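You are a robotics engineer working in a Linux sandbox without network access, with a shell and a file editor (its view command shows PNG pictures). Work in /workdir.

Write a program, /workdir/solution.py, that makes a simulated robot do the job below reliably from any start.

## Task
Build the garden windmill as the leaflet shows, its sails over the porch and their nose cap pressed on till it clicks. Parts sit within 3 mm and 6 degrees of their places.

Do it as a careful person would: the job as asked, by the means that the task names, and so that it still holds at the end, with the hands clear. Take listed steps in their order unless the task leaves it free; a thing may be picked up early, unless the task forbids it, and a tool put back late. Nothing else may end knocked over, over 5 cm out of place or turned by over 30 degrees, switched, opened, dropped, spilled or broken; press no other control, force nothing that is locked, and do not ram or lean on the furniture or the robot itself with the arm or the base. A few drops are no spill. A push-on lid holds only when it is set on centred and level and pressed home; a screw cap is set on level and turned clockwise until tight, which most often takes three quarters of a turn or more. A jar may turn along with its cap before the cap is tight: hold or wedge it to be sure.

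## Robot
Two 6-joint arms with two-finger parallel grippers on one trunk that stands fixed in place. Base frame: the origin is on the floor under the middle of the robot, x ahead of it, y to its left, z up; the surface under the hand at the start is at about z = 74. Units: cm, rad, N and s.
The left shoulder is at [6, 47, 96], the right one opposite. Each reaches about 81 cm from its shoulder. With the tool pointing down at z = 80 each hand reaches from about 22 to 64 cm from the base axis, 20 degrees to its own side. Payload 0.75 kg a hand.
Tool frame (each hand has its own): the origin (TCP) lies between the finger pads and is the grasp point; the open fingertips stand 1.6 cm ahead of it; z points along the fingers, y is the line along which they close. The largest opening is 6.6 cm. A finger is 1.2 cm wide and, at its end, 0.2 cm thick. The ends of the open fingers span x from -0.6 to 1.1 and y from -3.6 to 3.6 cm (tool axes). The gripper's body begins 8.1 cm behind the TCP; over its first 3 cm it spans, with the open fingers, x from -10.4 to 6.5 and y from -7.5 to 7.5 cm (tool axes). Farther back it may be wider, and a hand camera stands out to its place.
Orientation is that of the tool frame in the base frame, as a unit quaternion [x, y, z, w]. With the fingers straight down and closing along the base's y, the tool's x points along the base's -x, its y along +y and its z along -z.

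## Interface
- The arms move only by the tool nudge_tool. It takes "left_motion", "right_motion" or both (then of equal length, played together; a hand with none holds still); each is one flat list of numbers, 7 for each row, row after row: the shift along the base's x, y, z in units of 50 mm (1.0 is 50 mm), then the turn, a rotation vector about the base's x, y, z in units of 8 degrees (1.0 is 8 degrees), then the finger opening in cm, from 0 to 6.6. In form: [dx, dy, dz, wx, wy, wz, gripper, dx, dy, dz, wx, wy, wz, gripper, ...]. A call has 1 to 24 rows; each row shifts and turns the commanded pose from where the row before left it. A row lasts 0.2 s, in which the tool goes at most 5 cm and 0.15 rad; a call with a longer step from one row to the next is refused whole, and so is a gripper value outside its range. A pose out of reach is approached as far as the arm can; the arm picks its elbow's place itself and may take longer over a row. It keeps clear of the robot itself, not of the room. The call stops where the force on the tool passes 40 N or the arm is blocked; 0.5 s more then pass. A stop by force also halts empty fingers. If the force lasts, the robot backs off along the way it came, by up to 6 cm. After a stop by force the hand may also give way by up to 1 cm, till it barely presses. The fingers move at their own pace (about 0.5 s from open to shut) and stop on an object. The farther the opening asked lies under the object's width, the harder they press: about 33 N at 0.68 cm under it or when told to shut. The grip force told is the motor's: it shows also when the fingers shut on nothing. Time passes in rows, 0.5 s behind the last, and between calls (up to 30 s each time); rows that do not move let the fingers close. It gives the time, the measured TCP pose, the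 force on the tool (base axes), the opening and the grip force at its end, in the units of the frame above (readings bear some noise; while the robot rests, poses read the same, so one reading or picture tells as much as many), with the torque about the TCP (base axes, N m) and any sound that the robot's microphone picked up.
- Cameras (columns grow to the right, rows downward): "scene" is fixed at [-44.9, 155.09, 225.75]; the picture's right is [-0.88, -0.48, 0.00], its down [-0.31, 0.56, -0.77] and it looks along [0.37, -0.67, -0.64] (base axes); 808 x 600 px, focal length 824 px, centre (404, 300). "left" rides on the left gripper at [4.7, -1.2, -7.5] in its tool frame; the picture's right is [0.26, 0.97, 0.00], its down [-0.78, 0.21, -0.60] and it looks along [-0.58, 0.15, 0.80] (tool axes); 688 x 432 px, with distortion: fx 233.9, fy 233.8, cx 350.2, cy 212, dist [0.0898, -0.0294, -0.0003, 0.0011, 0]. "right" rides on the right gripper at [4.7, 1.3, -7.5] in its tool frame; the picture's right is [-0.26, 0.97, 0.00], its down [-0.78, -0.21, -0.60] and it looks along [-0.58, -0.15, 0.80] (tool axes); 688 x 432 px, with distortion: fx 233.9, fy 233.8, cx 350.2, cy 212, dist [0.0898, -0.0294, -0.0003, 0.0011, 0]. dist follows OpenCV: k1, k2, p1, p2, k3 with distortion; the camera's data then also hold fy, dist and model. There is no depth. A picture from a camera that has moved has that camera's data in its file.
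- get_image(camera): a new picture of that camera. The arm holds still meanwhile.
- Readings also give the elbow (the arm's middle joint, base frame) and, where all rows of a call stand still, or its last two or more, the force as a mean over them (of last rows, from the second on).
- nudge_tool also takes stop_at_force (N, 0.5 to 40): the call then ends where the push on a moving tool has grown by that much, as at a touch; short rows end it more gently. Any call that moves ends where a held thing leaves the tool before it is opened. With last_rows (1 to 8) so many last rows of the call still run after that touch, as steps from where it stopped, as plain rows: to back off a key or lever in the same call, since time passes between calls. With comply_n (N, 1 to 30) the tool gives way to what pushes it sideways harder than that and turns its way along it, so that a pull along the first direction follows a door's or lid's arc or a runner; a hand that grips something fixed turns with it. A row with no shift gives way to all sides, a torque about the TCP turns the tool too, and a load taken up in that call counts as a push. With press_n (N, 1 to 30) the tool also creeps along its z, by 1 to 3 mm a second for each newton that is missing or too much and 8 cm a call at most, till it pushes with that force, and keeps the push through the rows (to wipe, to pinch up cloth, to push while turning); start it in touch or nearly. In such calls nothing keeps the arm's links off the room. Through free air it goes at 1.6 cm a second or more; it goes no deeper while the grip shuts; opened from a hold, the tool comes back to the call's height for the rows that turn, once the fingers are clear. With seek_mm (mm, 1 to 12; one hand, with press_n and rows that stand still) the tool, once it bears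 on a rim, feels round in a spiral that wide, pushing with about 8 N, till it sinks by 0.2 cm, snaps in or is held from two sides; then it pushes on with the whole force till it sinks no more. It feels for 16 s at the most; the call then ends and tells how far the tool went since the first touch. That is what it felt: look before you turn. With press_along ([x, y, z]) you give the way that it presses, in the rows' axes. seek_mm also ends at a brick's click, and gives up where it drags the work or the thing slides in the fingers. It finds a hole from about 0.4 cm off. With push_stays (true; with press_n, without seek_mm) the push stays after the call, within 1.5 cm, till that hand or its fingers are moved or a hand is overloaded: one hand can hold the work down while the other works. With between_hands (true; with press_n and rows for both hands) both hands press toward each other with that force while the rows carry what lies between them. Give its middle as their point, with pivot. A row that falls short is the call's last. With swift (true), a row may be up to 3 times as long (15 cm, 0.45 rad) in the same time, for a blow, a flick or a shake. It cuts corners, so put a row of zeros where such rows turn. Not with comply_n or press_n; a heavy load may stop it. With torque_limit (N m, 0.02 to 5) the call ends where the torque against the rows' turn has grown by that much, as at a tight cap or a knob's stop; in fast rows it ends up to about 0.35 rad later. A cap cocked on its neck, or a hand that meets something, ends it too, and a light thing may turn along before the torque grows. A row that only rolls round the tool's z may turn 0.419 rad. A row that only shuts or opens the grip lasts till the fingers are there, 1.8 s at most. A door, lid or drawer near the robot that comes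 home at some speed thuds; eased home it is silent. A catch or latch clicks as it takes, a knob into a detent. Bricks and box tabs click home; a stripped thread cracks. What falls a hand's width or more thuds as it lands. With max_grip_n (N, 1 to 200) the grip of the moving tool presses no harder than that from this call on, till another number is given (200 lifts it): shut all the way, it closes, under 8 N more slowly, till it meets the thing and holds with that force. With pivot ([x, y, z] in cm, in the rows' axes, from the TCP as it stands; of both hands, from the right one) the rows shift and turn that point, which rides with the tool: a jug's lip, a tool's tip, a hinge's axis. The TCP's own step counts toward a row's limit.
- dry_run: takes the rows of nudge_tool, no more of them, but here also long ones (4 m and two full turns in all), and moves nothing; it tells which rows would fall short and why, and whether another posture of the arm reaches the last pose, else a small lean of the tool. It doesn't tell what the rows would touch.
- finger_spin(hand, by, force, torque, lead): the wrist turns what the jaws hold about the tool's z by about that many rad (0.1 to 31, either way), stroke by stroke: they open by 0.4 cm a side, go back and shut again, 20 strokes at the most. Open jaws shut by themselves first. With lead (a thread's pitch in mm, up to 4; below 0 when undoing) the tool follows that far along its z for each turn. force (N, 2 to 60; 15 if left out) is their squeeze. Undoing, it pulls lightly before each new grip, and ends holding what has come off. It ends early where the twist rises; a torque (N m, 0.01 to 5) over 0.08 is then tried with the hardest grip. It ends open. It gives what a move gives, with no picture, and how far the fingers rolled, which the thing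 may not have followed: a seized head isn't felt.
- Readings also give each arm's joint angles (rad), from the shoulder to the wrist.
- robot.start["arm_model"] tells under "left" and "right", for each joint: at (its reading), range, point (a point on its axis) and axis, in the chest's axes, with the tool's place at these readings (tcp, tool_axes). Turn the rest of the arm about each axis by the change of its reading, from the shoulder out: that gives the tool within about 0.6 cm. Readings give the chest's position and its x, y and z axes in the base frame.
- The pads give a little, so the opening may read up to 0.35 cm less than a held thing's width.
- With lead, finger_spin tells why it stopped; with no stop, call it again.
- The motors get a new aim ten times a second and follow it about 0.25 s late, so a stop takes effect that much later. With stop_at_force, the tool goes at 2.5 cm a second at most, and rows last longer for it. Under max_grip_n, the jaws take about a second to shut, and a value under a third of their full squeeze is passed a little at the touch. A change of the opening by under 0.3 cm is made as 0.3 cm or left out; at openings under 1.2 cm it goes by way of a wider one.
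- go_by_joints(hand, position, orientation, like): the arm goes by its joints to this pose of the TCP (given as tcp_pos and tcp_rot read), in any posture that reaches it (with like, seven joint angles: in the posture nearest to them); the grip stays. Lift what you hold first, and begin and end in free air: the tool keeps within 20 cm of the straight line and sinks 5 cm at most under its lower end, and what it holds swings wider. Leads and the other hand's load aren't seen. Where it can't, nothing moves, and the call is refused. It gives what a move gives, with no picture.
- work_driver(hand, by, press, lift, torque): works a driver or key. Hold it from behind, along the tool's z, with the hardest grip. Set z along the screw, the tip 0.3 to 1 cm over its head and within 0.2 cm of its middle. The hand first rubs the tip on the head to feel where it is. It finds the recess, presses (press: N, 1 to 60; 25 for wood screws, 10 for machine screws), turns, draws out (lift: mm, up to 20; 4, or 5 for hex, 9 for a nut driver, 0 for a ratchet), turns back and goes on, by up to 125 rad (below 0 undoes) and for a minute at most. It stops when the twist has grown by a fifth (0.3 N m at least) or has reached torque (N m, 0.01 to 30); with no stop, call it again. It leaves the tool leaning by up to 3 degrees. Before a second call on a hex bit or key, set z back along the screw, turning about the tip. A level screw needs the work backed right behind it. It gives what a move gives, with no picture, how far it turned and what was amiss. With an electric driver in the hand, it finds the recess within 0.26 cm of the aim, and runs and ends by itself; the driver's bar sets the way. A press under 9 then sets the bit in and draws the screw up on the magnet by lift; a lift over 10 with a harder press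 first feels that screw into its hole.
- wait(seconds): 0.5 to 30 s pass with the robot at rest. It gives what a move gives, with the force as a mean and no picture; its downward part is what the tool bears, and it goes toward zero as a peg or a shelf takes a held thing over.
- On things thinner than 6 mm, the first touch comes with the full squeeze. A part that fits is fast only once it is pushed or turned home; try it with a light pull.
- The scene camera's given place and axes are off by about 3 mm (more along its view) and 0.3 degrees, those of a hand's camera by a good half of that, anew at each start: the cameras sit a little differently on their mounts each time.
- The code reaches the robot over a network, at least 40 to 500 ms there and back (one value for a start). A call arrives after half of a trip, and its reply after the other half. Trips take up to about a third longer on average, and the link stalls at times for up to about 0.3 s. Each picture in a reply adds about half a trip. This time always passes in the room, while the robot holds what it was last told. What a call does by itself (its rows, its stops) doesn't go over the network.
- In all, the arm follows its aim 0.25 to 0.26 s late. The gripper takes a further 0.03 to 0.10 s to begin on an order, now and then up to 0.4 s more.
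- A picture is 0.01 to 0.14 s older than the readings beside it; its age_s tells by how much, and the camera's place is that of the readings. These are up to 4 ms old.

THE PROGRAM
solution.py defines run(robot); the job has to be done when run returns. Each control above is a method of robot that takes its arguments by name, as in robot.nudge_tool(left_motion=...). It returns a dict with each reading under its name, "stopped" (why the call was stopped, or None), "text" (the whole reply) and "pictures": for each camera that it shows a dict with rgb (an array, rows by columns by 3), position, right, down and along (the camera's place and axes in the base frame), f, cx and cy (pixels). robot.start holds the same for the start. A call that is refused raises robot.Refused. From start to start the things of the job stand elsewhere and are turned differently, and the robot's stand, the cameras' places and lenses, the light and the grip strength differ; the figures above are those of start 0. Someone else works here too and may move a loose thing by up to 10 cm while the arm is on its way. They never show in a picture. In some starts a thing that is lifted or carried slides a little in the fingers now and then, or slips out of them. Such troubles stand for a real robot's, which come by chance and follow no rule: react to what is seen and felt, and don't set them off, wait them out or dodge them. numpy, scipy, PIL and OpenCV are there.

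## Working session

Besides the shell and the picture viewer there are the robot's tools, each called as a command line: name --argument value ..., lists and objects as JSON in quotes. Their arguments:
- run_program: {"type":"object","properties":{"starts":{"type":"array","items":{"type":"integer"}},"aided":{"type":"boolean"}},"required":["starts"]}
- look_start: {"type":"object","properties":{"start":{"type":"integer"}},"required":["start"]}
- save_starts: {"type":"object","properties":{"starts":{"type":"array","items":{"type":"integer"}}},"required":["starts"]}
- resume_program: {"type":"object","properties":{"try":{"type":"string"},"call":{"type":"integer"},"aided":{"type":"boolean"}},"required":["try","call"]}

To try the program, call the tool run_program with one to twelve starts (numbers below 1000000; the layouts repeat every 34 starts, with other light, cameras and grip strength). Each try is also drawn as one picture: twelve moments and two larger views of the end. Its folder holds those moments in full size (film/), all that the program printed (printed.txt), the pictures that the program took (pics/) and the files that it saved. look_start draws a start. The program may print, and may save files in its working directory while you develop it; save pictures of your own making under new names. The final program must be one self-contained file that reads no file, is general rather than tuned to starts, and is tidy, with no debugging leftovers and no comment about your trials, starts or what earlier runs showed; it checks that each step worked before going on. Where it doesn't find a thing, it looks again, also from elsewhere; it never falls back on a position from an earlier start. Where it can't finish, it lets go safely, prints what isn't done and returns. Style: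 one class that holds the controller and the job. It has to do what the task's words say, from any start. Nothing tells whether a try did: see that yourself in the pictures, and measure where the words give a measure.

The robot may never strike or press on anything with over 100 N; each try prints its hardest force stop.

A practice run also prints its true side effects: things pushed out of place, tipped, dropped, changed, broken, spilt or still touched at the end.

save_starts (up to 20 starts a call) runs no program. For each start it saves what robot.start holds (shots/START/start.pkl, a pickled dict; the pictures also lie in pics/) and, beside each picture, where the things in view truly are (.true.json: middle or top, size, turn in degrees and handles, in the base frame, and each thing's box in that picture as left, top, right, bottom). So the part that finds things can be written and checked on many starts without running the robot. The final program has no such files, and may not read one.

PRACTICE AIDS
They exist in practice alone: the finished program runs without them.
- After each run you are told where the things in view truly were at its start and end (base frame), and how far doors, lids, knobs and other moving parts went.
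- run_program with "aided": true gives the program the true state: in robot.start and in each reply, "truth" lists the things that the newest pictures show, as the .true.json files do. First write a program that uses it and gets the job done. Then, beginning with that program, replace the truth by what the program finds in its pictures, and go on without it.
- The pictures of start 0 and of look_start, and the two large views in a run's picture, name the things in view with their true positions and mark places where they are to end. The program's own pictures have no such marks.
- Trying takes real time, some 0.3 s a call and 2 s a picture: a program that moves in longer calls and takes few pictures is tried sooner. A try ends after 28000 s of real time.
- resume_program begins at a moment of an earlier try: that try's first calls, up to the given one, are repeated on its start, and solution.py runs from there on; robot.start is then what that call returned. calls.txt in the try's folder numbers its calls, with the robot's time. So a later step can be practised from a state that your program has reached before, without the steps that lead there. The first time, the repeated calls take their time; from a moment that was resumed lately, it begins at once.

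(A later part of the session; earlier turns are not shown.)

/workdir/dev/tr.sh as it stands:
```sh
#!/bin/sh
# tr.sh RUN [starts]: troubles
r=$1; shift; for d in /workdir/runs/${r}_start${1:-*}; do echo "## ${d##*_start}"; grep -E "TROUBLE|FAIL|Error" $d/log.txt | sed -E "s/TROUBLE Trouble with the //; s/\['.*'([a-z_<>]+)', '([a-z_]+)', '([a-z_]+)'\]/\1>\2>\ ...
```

```bash
cd /workdir && ls && wc -l src/* && dev/tr.sh 041 | cut -c1-200 | head -80
```

```text
dev
pics
runs
shots
solution.py
src
start0
tmp
   117 src/a_geom.py
   223 src/b_models.py
   154 src/c_arm.py
   391 src/d_vision.py
   454 src/e_belief.py
   107 src/f_motion.py
   282 src/g_plan.py
   536 src/h_job.py
  2264 total
## 82
180 foot: the move was cut short (stopped in row 4 (right hand): the force on the tool passed its limit at 40 N (the readings are from after the stop); the commanded pose
454 railing 8: the railing 8 does not sit right. carry>deliver>confirm
475 railing 8: the deck is not where it was. carry>deliver>watch
516 railing 8: the railing 8 does not sit right. ['deliver', 'confirm']
543 FAIL index 0 is out of bounds for axis 0 with size 0 ook_around(last)), name, lambda points: self.on_table(points) & (length(points - last) < 25))
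IndexError: index 0 is out of bounds for axis 0 with size 0
## 83
833 shaft: the shaft is not where it was. carry>take>reach_for
## 84
407 deck: the deck is not where it was. carry>take>reach_for
614 railing 7: a pose is out of reach. deliver>glide>posture
## 85
## 86
88 foot: the finial does not sit right. carry>deliver>confirm
255 railing 5: no hand can take the railing 5 to its place. ['advance'] 255 255 255 255 255 255 255 255 255 255 255
## 87
1047 finial: the move was cut short (stopped in row 10 (right hand): the arm was blocked; the commanded pose is now the measured one). drive>drive>check_move
1053 finial: the move was cut short (stopped in row 20 (right hand): the arm was blocked; the commanded pose is now the measured one). drive>drive>check_move
1059 finial: the move was cut short (stopped in row 8 (right hand): the arm was blocked; the commanded pose is now the measured one). drive>drive>check_move
1061 finial: the move was cut short (stopped in row 4 (right hand): the arm was blocked; the commanded pose is now the measured one). drive>drive>check_move
1067 finial: the move was cut short (stopped in row 22 (right hand): the arm was blocked; the commanded pose is now the measured one). drive>drive>check_move
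## 88
## 89
## 90
## 91
591 large: the move was cut short (stopped in row 6 (left hand): the held thing left the tool; the commanded pose is now the measured one). drive>drive>check_move
## 92
## 93
1297 finial: the railing 7 is nowhere to be seen. [] 1340 1379
1461 finial: the railing 8 is nowhere to be seen. [] 1503 1546 1587
1635 railing 1: no hand can take the railing 1 to its place. ['advance'] 1635 1635 1635 1635 1635 1635 1635 1635 1635 1635 1635
```

```bash
cd /workdir && cat src/h_job.py | head -290
```

```text
    # ------------------------------------------------------------ finding parts

    def survey(self):
        """Pictures of the whole table from both hands; after the first time, from other places."""
        views = []
        for x, y, heading, pitch in OUTLOOKS + self.random.uniform((-5, 0, -25, -8), (0, 4, 25, 0)) * bool(self.parts or self.failures):
            for hand, side in zip(HANDS, (1, -1)):
                tools = upright(x, side * y, np.array([106, 115]), side * heading * DEG) @ spin(Y, np.pi - pitch * DEG)
                postures = solve_joints(inv(SHOULDERS[hand]) @ tools)
                usable = (joint_room(postures) > 0) & (self.clearance(hand, postures, hand_balls(WIDEST), self.obstacles()) > 2)
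                if usable.any():
                    self.travel(hand, postures[usable.argmax()])
                    views.append(self.snap(hand))
        return views

    def take_stock(self):
        views = self.survey()
        self.anchor_cameras(views)
        for name in SEARCH_ORDER:
            found = self.discover(views, name, self.on_table)
            if name != "leaflet" and (not found or found.merit < SURE):
                self.unsure.append(name)
        self.learn_from(views, [name for name in self.parts if name != "leaflet"])
        for name in self.parts.keys() & LOOKALIKES:
            self.face_right_way(views, name)
        self.unsure = [name for name in self.unsure if name not in self.parts or not self.search_near(name)]

    def search_near(self, name):
        """Looks for a part afresh round the place where it should be."""
        last = np.r_[place_of(self.pose_of(name))[:2], TABLE]
        return self.discover(list(self.look_around(last)), name, lambda points: self.on_table(points) & (length(points - last) < 25))

    def nearer_hand(self, point):
        """The hand nearer to a point, after the other one has made room."""
        hand = HANDS[int(point[Y] < 0)]
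        self.park(OTHER[hand])
        return hand

    def look_around(self, point, axis=UP, distance=28):
        """Pictures of a place, taken as nearly as may be along an axis, each with the camera turned another way."""
        hand = self.nearer_hand(point)
        postures = self.viewpoints(hand, point, distance)
        cameras = self.camera(hand, postures)
        sights = unit(place_of(cameras) - point)
        merits = np.abs(sights @ axis) * (sights[:, Z] > 0.4)
        for _ in range(min(3, len(postures))):
            best = merits.argmax()
            self.travel(hand, postures[best])
            yield self.snap(hand)
            merits = np.minimum(merits, 0.6 * length(cameras[:, :3, X] - cameras[best, :3, X]))

    def make_out_front(self, name):
        """Looks at the ends of a nearly symmetric part till it is clear which way it faces."""
        pose, views = self.pose_of(name), []
        for view in self.look_around(apply(pose, [MODELS[name].middle])[0], pose[:3, Y], 15 + MODELS[name].radius):
            views.append(view)
            self.observe(view, name, upset=self.upset_of(name)[name])
            self.face_right_way(views, name)
            if not self.reversible[name]:
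                return
        self.reversible[name] = False

    def review(self, name):
        """Looks at a part from several sides; gives whether it is still there."""
        point, eyes, score = apply(self.pose_of(name), [MODELS[name].middle])[0], [], 0
        hand = self.nearer_hand(point)
        while len(eyes) < 3 and abs(score) < 2 and (posture := self.vantage(hand, point, [name], eyes)) is not None:
            self.travel(hand, posture)
            view = self.look(hand, **self.upset_of(name))
            eyes.append(place_of(view.pose))
            score += 1 if name in view.found else -1
        self.trace("review", name, score)
        self.reviewed = name if score > 0 else None
        return score > 0

    def find(self, name):
        """Looks for a part where it should be, then round that place, then all over the table."""
        if name in self.parts:
            if self.review(name):
                return
            base = self.chain(name)[-1]
            name = base if base != name and not self.review(base) else name
            self.unsure += [other for other in self.pile(name)[1:] if not self.parts[other].seat]
            if self.search_near(name):
                return
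        if not self.discover(self.survey(), name, self.on_table):
            raise RuntimeError(f"the {name} is nowhere to be seen")

    # ------------------------------------------------------------ handling parts

    def holds(self, hand):
        return self.arms[hand].load and self.arms[hand].width > 0.2

    def check_load(self, hand):
        """Sees how the part lies in the fingers now, also through the other hand's camera if that stands by.

        Gives the parts that were seen well. A hand's own camera sees a flat part edge on, which tells little.
        """
        arm, seen = self.arms[hand], set()
        if not self.holds(hand):
            raise RuntimeError(f"the {arm.load} has left the hand")
        self.loosen(arm.load, (0.01, 0.003, 0.01, 0.003 / arm.grip.width, 0.005, 0.001), inv(self.hold(hand)) @ PAD)
        for eye in (OTHER[hand], hand):
            if eye == hand and arm.grip.width < 0.6:
                seen |= set(self.look(eye).found) - {arm.load}
            elif not self.arms[eye].parked:
                seen |= set(self.look(eye, **{arm.load: (SLIP, inv(self.hold(hand)) @ PAD)}).found)
        return seen

    def reach_for(self, name, hand, grip):
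        """Brings the open jaws round a part, looking at it on the way."""
        arm, upsets, miss = self.arms[hand], self.upset_of(name), np.zeros(3)
        self.travel(hand, self.posture(hand, drawn_back(self.pose_of(name) @ grip.pose, UP, STAND_OFF)))
        for base, (spread, axes) in upsets.items():
            self.loosen(base, np.multiply(spread, 0.1), axes)
        if not {self.reviewed, *self.look(hand, **upsets).found} & set(self.chain(name)):
            raise RuntimeError(f"the {name} is not where it was")
        arm.grip, self.reviewed = grip, None
        self.set_jaws(hand, grip.opening)
        self.glide(hand, drawn_back(self.pose_of(name) @ grip.pose, UP, 1.0))
        for allowed in (0.3, 0.5):
            self.edge_to(hand, self.posture(hand, shifted(self.pose_of(name) @ grip.pose, np.clip(0.6 * miss, -0.4, 0.4))))
            self.look(hand)
            self.trace("at grip", untwist(inv(self.pose_of(name) @ grip.pose @ PAD) @ self.tool(hand) @ PAD))
            miss = place_of((self.pose_of(name) @ grip.pose - self.tool(hand)) @ PAD)
            if length(miss) < allowed:
                return
        raise RuntimeError(f"the jaws did not get round the {name}")

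    def relax(self, hand):
        """Takes the strain off an arm where it stands."""
        self.arms[hand].push[:] = 0
        self.set_aim(hand, self.aims(hand, self.arms[hand].joints, 0))

    def shut(self, name, hand):
        """Shuts the jaws and checks by their opening that they have met the part."""
        arm = self.arms[hand]
        self.set_jaws(hand, 0)
        if not -0.35 < arm.width - arm.grip.width < 0.2 + 3 * abs(arm.grip.skew):
            raise RuntimeError(f"the jaws missed the {name}")

    def take(self, name, hand, grip):
        """Grips a part, which the jaws centre and square up between them."""
        arm, part = self.arms[hand], self.parts[name]
        self.reach_for(name, hand, grip)
        arm.origin = spot_at(part.pose)
        if part.seat:
            arm.origin = changed(part.seat, pose=inv(self.pose_of(part.on)) @ part.pose)
        self.shut(name, hand)
        base = part.on
        self.pass_to(name, hand)
        if base in FIXTURES + SAILS:
            self.loosen(base, (0.1, 0.1, 0.005, 0.001, 0.001, 0.015))
        if grip.skew:
            part.pose = part.pose @ spin(Z, grip.skew - np.copysign(cocking(grip, arm.width), grip.skew))
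            self.loosen(name, JOLT)
            return self.check_load(hand)
        pad = grip.pose @ PAD
        self.loosen(name, (0.03, 0.2, 0.03, 0.05, 0.01, 0.05), pad)
        motion = np.zeros((6, len(self.doubt)))
        motion[:, self.slots[name]] = adjoint(inv(pad))
        motion[:, self.slots[hand, "mount"]] = adjoint(inv(part.pose @ pad))
        self.pin(motion, untwist(inv(PAD) @ self.hold(hand) @ pad), (9, 0.04, 9, 0.005 + 0.03 / grip.width, 9, 0.008))

    def over_seat(self, hand, seat, offset):
        """The tool's pose that holds its part so far off a seat, in the axes of its entry."""
        return shifted(self.seat_pose(seat), self.entry(seat)[:3, :3] @ offset) @ inv(self.hold(hand))

    def watch(self, hand, seat):
        """Brings the other hand's camera to where it sees the held part meet its seat."""
        name = self.arms[hand].load
        posture = self.vantage(OTHER[hand], place_of(self.entry(seat)), [name, seat.on or name],
                               sweep=place_of(self.seat_pose(seat) - self.pose_of(name)))
        if posture is not None:
            self.travel(OTHER[hand], posture)
            seen = self.check_load(hand)
            if seat.on and not seen & set(self.pile(self.chain(seat.on)[-1])):
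                self.unsure.append(seat.on)
                raise RuntimeError(f"the {seat.on} is not where it was")

    def hover(self, hand, seat, spot, trim):
        """Holds the part still at a spot off the seat, and learns by how much the aim has to be trimmed for that."""
        name = self.arms[hand].load
        for _ in range(4):
            if spot[Z] > seat.rim:
                self.poise(hand, self.over_seat(hand, seat, spot + trim), 0.5 * self.entry(seat)[:3, Z])
            else:
                self.edge_to(hand, self.posture(hand, self.over_seat(hand, seat, spot + trim)))
            trim -= 0.5 * np.clip(self.off_seat(name, seat)[:3] - spot, -0.3, 0.3) * (spot[Z] > seat.rim)
            self.check_load(hand)
            off = self.off_seat(name, seat)
            self.trace("hover", spot, off, trim)
            if (np.abs(off - np.r_[spot, 0, 0, 0]) < np.add(seat.play, (0.03, 0.03, 0.13, 0.02, 0.02, 0.01))).all():
                return

    def lower(self, hand, seat, spot, trim):
        """Feels toward the seat in short steps, which press only lightly, till the part stops or its base gives way."""
        name, start, stalls = self.arms[hand].load, self.entry(seat), 0
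        off = self.off_seat(name, seat)
        while stalls < 2 and off[Z] > seat.short + 0.04:
            aside = spot[:2] + np.clip(off[:2] - spot[:2], -0.25, 0.25) * (off[Z] < min(seat.rim, 1.2) - 0.25)
            depth = max(off[Z] - (0.25 if seat.yields else 0.35), seat.short - 0.1) - 0.15 * stalls
            self.edge_to(hand, self.posture(hand, self.over_seat(hand, seat, np.r_[aside, depth] + trim)))
            if seat.yields and self.off_seat(name, seat)[Z] < seat.rim - 0.15:
                self.allow_lean(seat)
                self.check_load(hand)
            before, off = off, self.off_seat(name, seat)
            stalls = stalls + 1 if before[Z] - off[Z] < 0.1 else 0
            self.trace("lower", off, place_of(inv(start) @ self.entry(seat)))
            if place_of(inv(start) @ self.entry(seat))[Z] < -0.25:
                break
        if not seat.yields:
            self.check_load(hand)
        return self.off_seat(name, seat)

    def hold_serves(self, hand, seat):
        """Whether the hand can take its part into a seat as it lies in the fingers now."""
        arm = self.arms[hand]
        posture = self.joints_for(hand, self.over_seat(hand, seat, np.zeros(3))[None])
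        return joint_room(posture) > -0.08 and self.clearance(hand, posture, hand_balls(arm.width), self.obstacles([arm.load]), True) > -0.3

    def insert(self, hand, seat):
        """Offers the held part to its seat, each time where the opening most likely is, till it is in."""
        name, trim = self.arms[hand].load, np.zeros(3)
        height = min(self.off_seat(name, seat)[Z] + 0.3, seat.rim + 0.25)
        guesses = self.random.normal(size=(500, 2)) * self.random.choice([0.05, 0.1, 0.16], (500, 1))
        guesses[0] = 0
        weights = np.ones(len(guesses))
        for attempt in range(14):
            if seat.on and attempt in (2, 8):
                self.watch(hand, seat)
            if self.arms[hand].origin and not self.hold_serves(hand, seat):
                raise RuntimeError(f"the {name} has slid too far in the fingers")
            spot = np.r_[guesses[(fits_in(guesses[:, None] - guesses, 0.03) @ weights).argmax() * (attempt > 2)], height]
            self.hover(hand, seat, spot, trim)
            off = self.lower(hand, seat, spot, trim)
            if off[Z] < seat.enough:
                return
            weights *= 1 - 0.8 * fits_in(guesses - off[:2], 0.02)
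            height = min(off[Z] + 0.4, seat.rim + 0.25)
            self.settle()
            self.edge_to(hand, self.posture(hand, self.over_seat(hand, seat, np.r_[off[:2], height] + trim)), True)
        self.unsure.append(seat.on or name)
        raise RuntimeError(f"the {name} does not go in")

    def squeeze(self, hand, give):
        """Pushes the hands toward each other along the shaft, ever harder, till the nose clicks or they have closed in by `give`."""
        other, along = OTHER[hand], -self.entry(SEATS["nose"])[:3, Z]
        homes, trims = {side: self.tool(side) for side in HANDS}, dict.fromkeys(HANDS, 0)
        force, felt, rise = 0.0, 0.0, 2.0
        for turn in range(60):
            gone = {side: place_of(self.tool(side) - homes[side]) for side in HANDS}
            sunk = (gone[hand] - gone[other]) @ along
            self.trace("press", force, sunk, gone[hand] @ self.pose_of("roof")[:3, :3], gone[other] @ self.pose_of("roof")[:3, :3], felt)
            if self.snapped or turn > 35 or felt > 34 or sunk > give:
                rise = -6.0
            if rise < 0 and force == 0:
                break
            steady = max(length(gone[other]), length(gone[hand] - sunk * along)) < 0.3
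            force, aims = max(0.0, force + rise * (steady or rise < 0)), {}
            for side, sign in ((hand, 1), (other, -1)):
                self.arms[side].push[:3] = sign * force * along
                due = self.posture(side, shifted(homes[side], along * sunk * (sign > 0)))
                miss = due - self.arms[side].joints
                trims[side] += 0.5 * (miss - np.clip(miss, -0.002, 0.002))
                aims[side] = [self.aims(side, due, 0) + trims[side]]
            reply = self.drive(**aims)
            felt = max(length(reply[f"{side}_wrist_force"]) for side in HANDS)

    def point_at_nose(self, hand):
        """Leaves the nose on its pin and brings the shut fingertips up to its dome."""
        arm, seat = self.arms[hand], SEATS["nose"]
        grip, out = arm.grip, self.entry(seat)[:3, Z]
        self.let_go(hand, out)
        self.seat("nose", changed(seat, pose=seat.pose @ move(z=0.15), play=(0.05, 0.05, 0.1, 0.04, 0.04, 0.02)))
        self.allow_lean(seat)
        self.look(hand)
        arm.grip = grip
        self.set_jaws(hand, 0)
        tool = self.tool(hand)
        tips = tool @ PAD @ move(np.clip(-3 * out @ tool[:3, X], -0.45, 0.45), 0, 0.3)
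        tool = shifted(tool, place_of(self.pose_of("nose") @ move(z=MODELS["nose"].high[Z]) - tips))
        self.glide(hand, shifted(tool, 0.7 * out))
        self.edge_to(hand, self.posture(hand, tool))
        self.trace("dome", untwist(inv(tool) @ self.tool(hand)), self.off_seat("nose", seat))

    def press_home(self, hand):
        """Presses the nose on till it clicks, while the other hand holds the cap against it.
```

```bash
cd /workdir && sed -n 291,540p src/h_job.py
```

```text
        If it slides in the jaws before it clicks, the fingertips push it the rest of the way.
        """
        other, plan = OTHER[hand], self.backing(self.pose_of("roof"), self.obstacles())[HANDS.index(hand)]
        if not plan:
            raise RuntimeError("no hand can hold the cap")
        self.reach_for("roof", other, plan.grip)
        self.shut("roof", other)
        self.squeeze(hand, 0.5)
        if not self.snapped:
            self.point_at_nose(hand)
            self.squeeze(hand, 1.0)
        self.let_go(other, UP)

    def let_go(self, hand, out):
        """Opens the jaws and draws them back, as nearly by this direction as the arm's reach allows."""
        arm = self.arms[hand]
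        if arm.load:
            self.pass_to(arm.load, None)
        self.relax(hand)
        self.set_jaws(hand, arm.grip.opening)
        arm.grip, tool = None, self.tool(hand)
        ends = np.array([drawn_back(tool, way, share * STAND_OFF) for share in (1, 0.5) for way in (out, UP)])
        self.glide(hand, ends[np.argmax(joint_room(self.joints_for(hand, ends)) > -0.1)])
        self.open_wide(hand)

    def confirm(self, hand, name, seat):
        """Sees whether a part that has been let go sits in its seat."""
        self.settle()
        self.enter(name, self.seat_pose(seat), np.add(seat.play, (0.07, 0.07, 0.12, 0.02, 0.02, 0.02)), seat.on, seat.lead)
        found = name in self.look(hand, **{name: (JOLT, seat.lead)}).found
        if not self.arms[OTHER[hand]].parked:
            found |= name in self.look(OTHER[hand]).found
        self.trace("left", name, found, self.off_seat(name, seat))
        if not (found and self.sits(name, seat) or self.review(name) and self.sits(name, seat)):
            raise RuntimeError(f"the {name} does not sit right")
        self.parts[name].seat = seat if seat.on else None

    def sits(self, name, seat):
        off = self.off_seat(name, seat)
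        if seat is SEATS["nose"]:
            return self.snapped
        return not seat.on or length(off[:3] * (0.5, 0.5, 1)) < 0.25 and length(off[3:5 if name == "finial" else 6]) < 5 * DEG

    def deliver(self, hand, seat):
        """Takes the held part into a seat and leaves it there."""
        name = self.arms[hand].load
        if not self.entered(name, seat):
            out = self.entry(SEATS[name])[:3, Z] if self.entered(name, SEATS[name]) else UP
            self.glide(hand, shifted(self.tool(hand), LIFT * out), 0.7)
            self.park(OTHER[hand])
            self.check_load(hand)
            self.trace("held", self.arms[hand].width, untwist(inv(PAD) @ self.hold(hand) @ self.arms[hand].grip.pose @ PAD))
            self.travel(hand, self.posture(hand, self.over_seat(hand, seat, seat.start)), 2.5)
            if not {name, seat.on or name} <= self.check_load(hand) or seat.on == "shaft":
                self.watch(hand, seat)
            self.glide(hand, self.over_seat(hand, seat, np.r_[0.25 * seat.start[:2], seat.rim + 1]))
        self.insert(hand, seat)
        self.arms[hand].origin = None
        if seat is SEATS["nose"] and not self.snapped:
            self.press_home(hand)
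        self.let_go(hand, self.entry(seat)[:3, Z])
        self.confirm(hand, name, seat)

    def carry(self, name, stations):
        """Takes a part on the first leg of a way through these stations; gives whether there is such a way."""
        for skew in np.array([0] if stations[0].seats[0].on else [0, 12, -12, 22, -22, 32, -32]) * DEG:
            plan = self.choose(self.source(name, skew), *stations)
            if plan:
                grip, seat = plan.grip, stations[0].seats[plan.end]
                self.trace("plan", name, "to", seat.on, "skew", skew, plan.hand, plan.cost, grip.width, grip.pose[Z, X])
                if skew:
                    grip = Bag(pose=spin(Z, skew) @ grip.pose, width=grip.width, skew=skew, opening=WIDEST)
                self.park(OTHER[plan.hand])
                if not self.entered(name, seat):
                    self.relabel(name, MODELS[name].likes[plan.start])
                self.unsure.append(name)
                self.take(name, plan.hand, grip)
                self.deliver(plan.hand, seat)
                self.unsure.remove(name)
                return True
        return False

    def set_aside(self, name, keep_off=()):
        """Takes a part, and first what lies on it, to a place where it is out of the way."""
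        for top in self.pile(name)[::-1]:
            if not self.carry(top, [self.free_spots(top, keep_off)]):
                raise RuntimeError(f"no hand can take the {top} away")

    def advance(self, name):
        """Takes a part to its seat or, where no grip allows that, to a place from which one does."""
        for top in self.pile(name)[1:]:
            self.set_aside(top)
        goal = self.goal(name, [SEATS[name]])
        for side, plan in enumerate(self.backing(self.pose_of("roof"), self.obstacles()) if name == "nose" else ()):
            goal.table[side] += plan.cost if plan else np.inf
        if not any(self.carry(name, [self.free_spots(name) for _ in range(relays)] + [goal]) for relays in range(3)):
            raise RuntimeError(f"no hand can take the {name} to its place")

    def slide_foot(self, there):
        """Drags the foot by its peg toward a stance, as far as one grip allows. It is too heavy to lift."""
        way = drag_way(stance_of(self.pose_of("foot")), there)
        station = self.station("foot", standing(way))
        while True:
            counts = np.isfinite(station.table).cumprod(1).sum(1)
            costs = np.where(np.isfinite(station.table), station.table, 0).max(1) - counts
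            side, number = divmod(costs.argmin(), costs.shape[1])
            if counts[side, number] < 2:
                raise RuntimeError("no hand can slide the foot")
            if all(self.has_room(station, side, k, number) for k in range(counts[side, number])):
                break
        hand, grip = HANDS[side], station.thing.grips[number]
        self.park(OTHER[hand])
        self.unsure.append("foot")
        self.reach_for("foot", hand, grip)
        self.shut("foot", hand)
        self.trace("slide", way[0], there, counts[side, number], hand, grip.pose[Z, X])
        for step, tool in zip(np.diff(way, axis=0), station.tools[1:counts[side, number], number]):
            self.arms[hand].push[[0, 1, 5]] = DRAG * unit(step * SCRAPE) * SCRAPE
            held = inv(self.tool(hand)) @ self.pose_of("foot")
            self.glide(hand, tool, 1.2)
            self.relax(hand)
            self.enter("foot", standing(stance_of(self.tool(hand) @ held)), np.multiply(NUDGE, 0.4))
            if "foot" not in self.look(hand, **self.upset_of("foot")).found:
                raise RuntimeError("the foot has not followed the hand")
            slip = untwist(inv(self.pose_of("foot") @ grip.pose @ PAD) @ self.tool(hand) @ PAD)
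            self.trace("slid", step, step[:2] @ tool[:2, :2], stance_of(self.pose_of("foot")), slip, self.arms[hand].width)
            if length(slip * (1, 1, 1, 3, 3, 3)) > 0.65:
                break
        self.let_go(hand, UP)
        self.unsure.remove("foot")

    def true_up(self):
        """Moves the cap back over the foot's middle, from where the pushing has left it in the play of the joints."""
        plan = min(filter(None, self.backing(self.pose_of("roof"), self.obstacles())), key=lambda plan: plan.cost, default=None)
        if not plan:
            return
        hand, eye = plan.hand, OTHER[plan.hand]
        self.park(eye)
        self.reach_for("roof", hand, plan.grip)
        self.shut("roof", hand)
        posture = self.vantage(eye, place_of(self.pose_of("small")), ["foot", "floor", "red"])
        if posture is not None:
            self.travel(eye, posture)
        for _ in range(4):
            self.settle()
            seen = {name for side in HANDS for name in self.look(side).found}
            foot = self.pose_of("foot")
            cap, hub = (place_of(inv(foot) @ self.pose_of(name)) for name in ("floor", "red"))
            lean = upright(cap[X], cap[Y], 0, np.arctan2(hub[X] - cap[X], cap[Y] - hub[Y]))
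            self.trace("lean", cap, hub, yaw_of(inv(foot) @ self.pose_of("floor")) / DEG)
            if max(length(cap[:2]), abs(hub[X])) < 0.1 or not seen & {"floor", *SAILS}:
                break
            self.edge_to(hand, self.posture(hand, foot @ inv(foot @ lean) @ self.tool(hand)), True)
        self.let_go(hand, UP)

    def place_foot(self):
        """Slides the foot to where the hands can reach all seats, after clearing its way."""
        for slack in (1.2, 1.2, 0.6, 0.3):
            site = self.site()
            self.trace("site", stance_of(self.pose_of("foot")), site.legs, site.blockers, site.cost)
            if not site.legs:
                break
            for name in sorted(site.blockers, key=lambda name: len(self.pile(name))):
                self.set_aside(name, site.way[::3])
            for leg in np.repeat(site.legs, 10, axis=0):
                if length(stance_change(stance_of(self.pose_of("foot")), leg) * SCRAPE) > slack:
                    self.slide_foot(leg)
        self.sited = True

    # ------------------------------------------------------------ the whole job

    def free_hands(self):
        """Puts back what the hands hold and takes them away from whatever they touch."""
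        for hand, arm in sorted(self.arms.items(), key=lambda item: bool(item[1].load)):
            if self.holds(hand) and arm.origin:
                origin, arm.origin = arm.origin, None
                self.deliver(hand, origin)
            elif arm.grip:
                self.let_go(hand, -self.tool(hand)[:3, Z])

    def inspect(self):
        """Looks the mill over from both sides, and marks each loose fitting that isn't seen for a closer look."""
        point, seen = place_of(self.pose_of("deck")), set()
        for hand in HANDS:
            self.park(OTHER[hand])
            posture = self.vantage(hand, point, [name for name in FITTINGS if name not in seen])
            if posture is not None:
                self.travel(hand, posture)
                seen.update(self.look(hand).found)
        self.trace("unseen", set(STEPS) - seen)
        self.unsure += [name for name in FITTINGS if name not in seen]

    def steps_left(self):
        """What is still to be mounted, in the leaflet's order; of the railings, the farthest from the rack come first."""
        left = [name for name in STEPS if not self.mounted(name)]
        if left and left[0] in RAILINGS:
            rack = place_of(self.pose_of("rack"))
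            left.sort(key=lambda name: -length(place_of(self.seat_pose(SEATS[name])) - rack) if name in RAILINGS else 0)
        return left

    def build(self):
        """Works through the steps; after trouble it frees the hands, finds the parts again and goes on."""
        step, checks = "survey", []
        while self.failures.count(step) < PATIENCE:
            try:
                self.free_hands()
                if self.table is None:
                    self.take_stock()
                elif self.unsure:
                    self.find(self.unsure[0])
                    self.unsure.pop(0)
                elif any(self.reversible.values()):
                    self.make_out_front(max(self.reversible, key=self.reversible.get))
                elif not self.sited:
                    step = "foot"
                    self.place_foot()
                elif self.snapped and not self.mounted("nose"):
                    self.seat("nose", SEATS["nose"])
                elif self.steps_left():
                    step, checks = self.steps_left()[0], [self.true_up, self.inspect]
                    self.advance(step)
                elif checks:
                    checks.pop(0)()
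                else:
                    break
            except (RuntimeError, self.robot.Refused) as trouble:
                print(f"Trouble with the {step}: {trouble}.")
                self.failures.append(step)
        self.leave()

    def leave(self):
        """Lets go, takes the hands clear and tells how far the job has got."""
        for _ in range(3):
            try:
                self.free_hands()
                for hand in HANDS:
                    self.park(hand)
                break
            except (RuntimeError, self.robot.Refused) as trouble:
                print(f"Trouble in taking the hands clear: {trouble}.")
        left = self.steps_left()
        print(f"Not done: {', '.join(left)}." if left else "The windmill is built and its nose cap has clicked.")


def run(robot):
    Windmill(robot).build()
```

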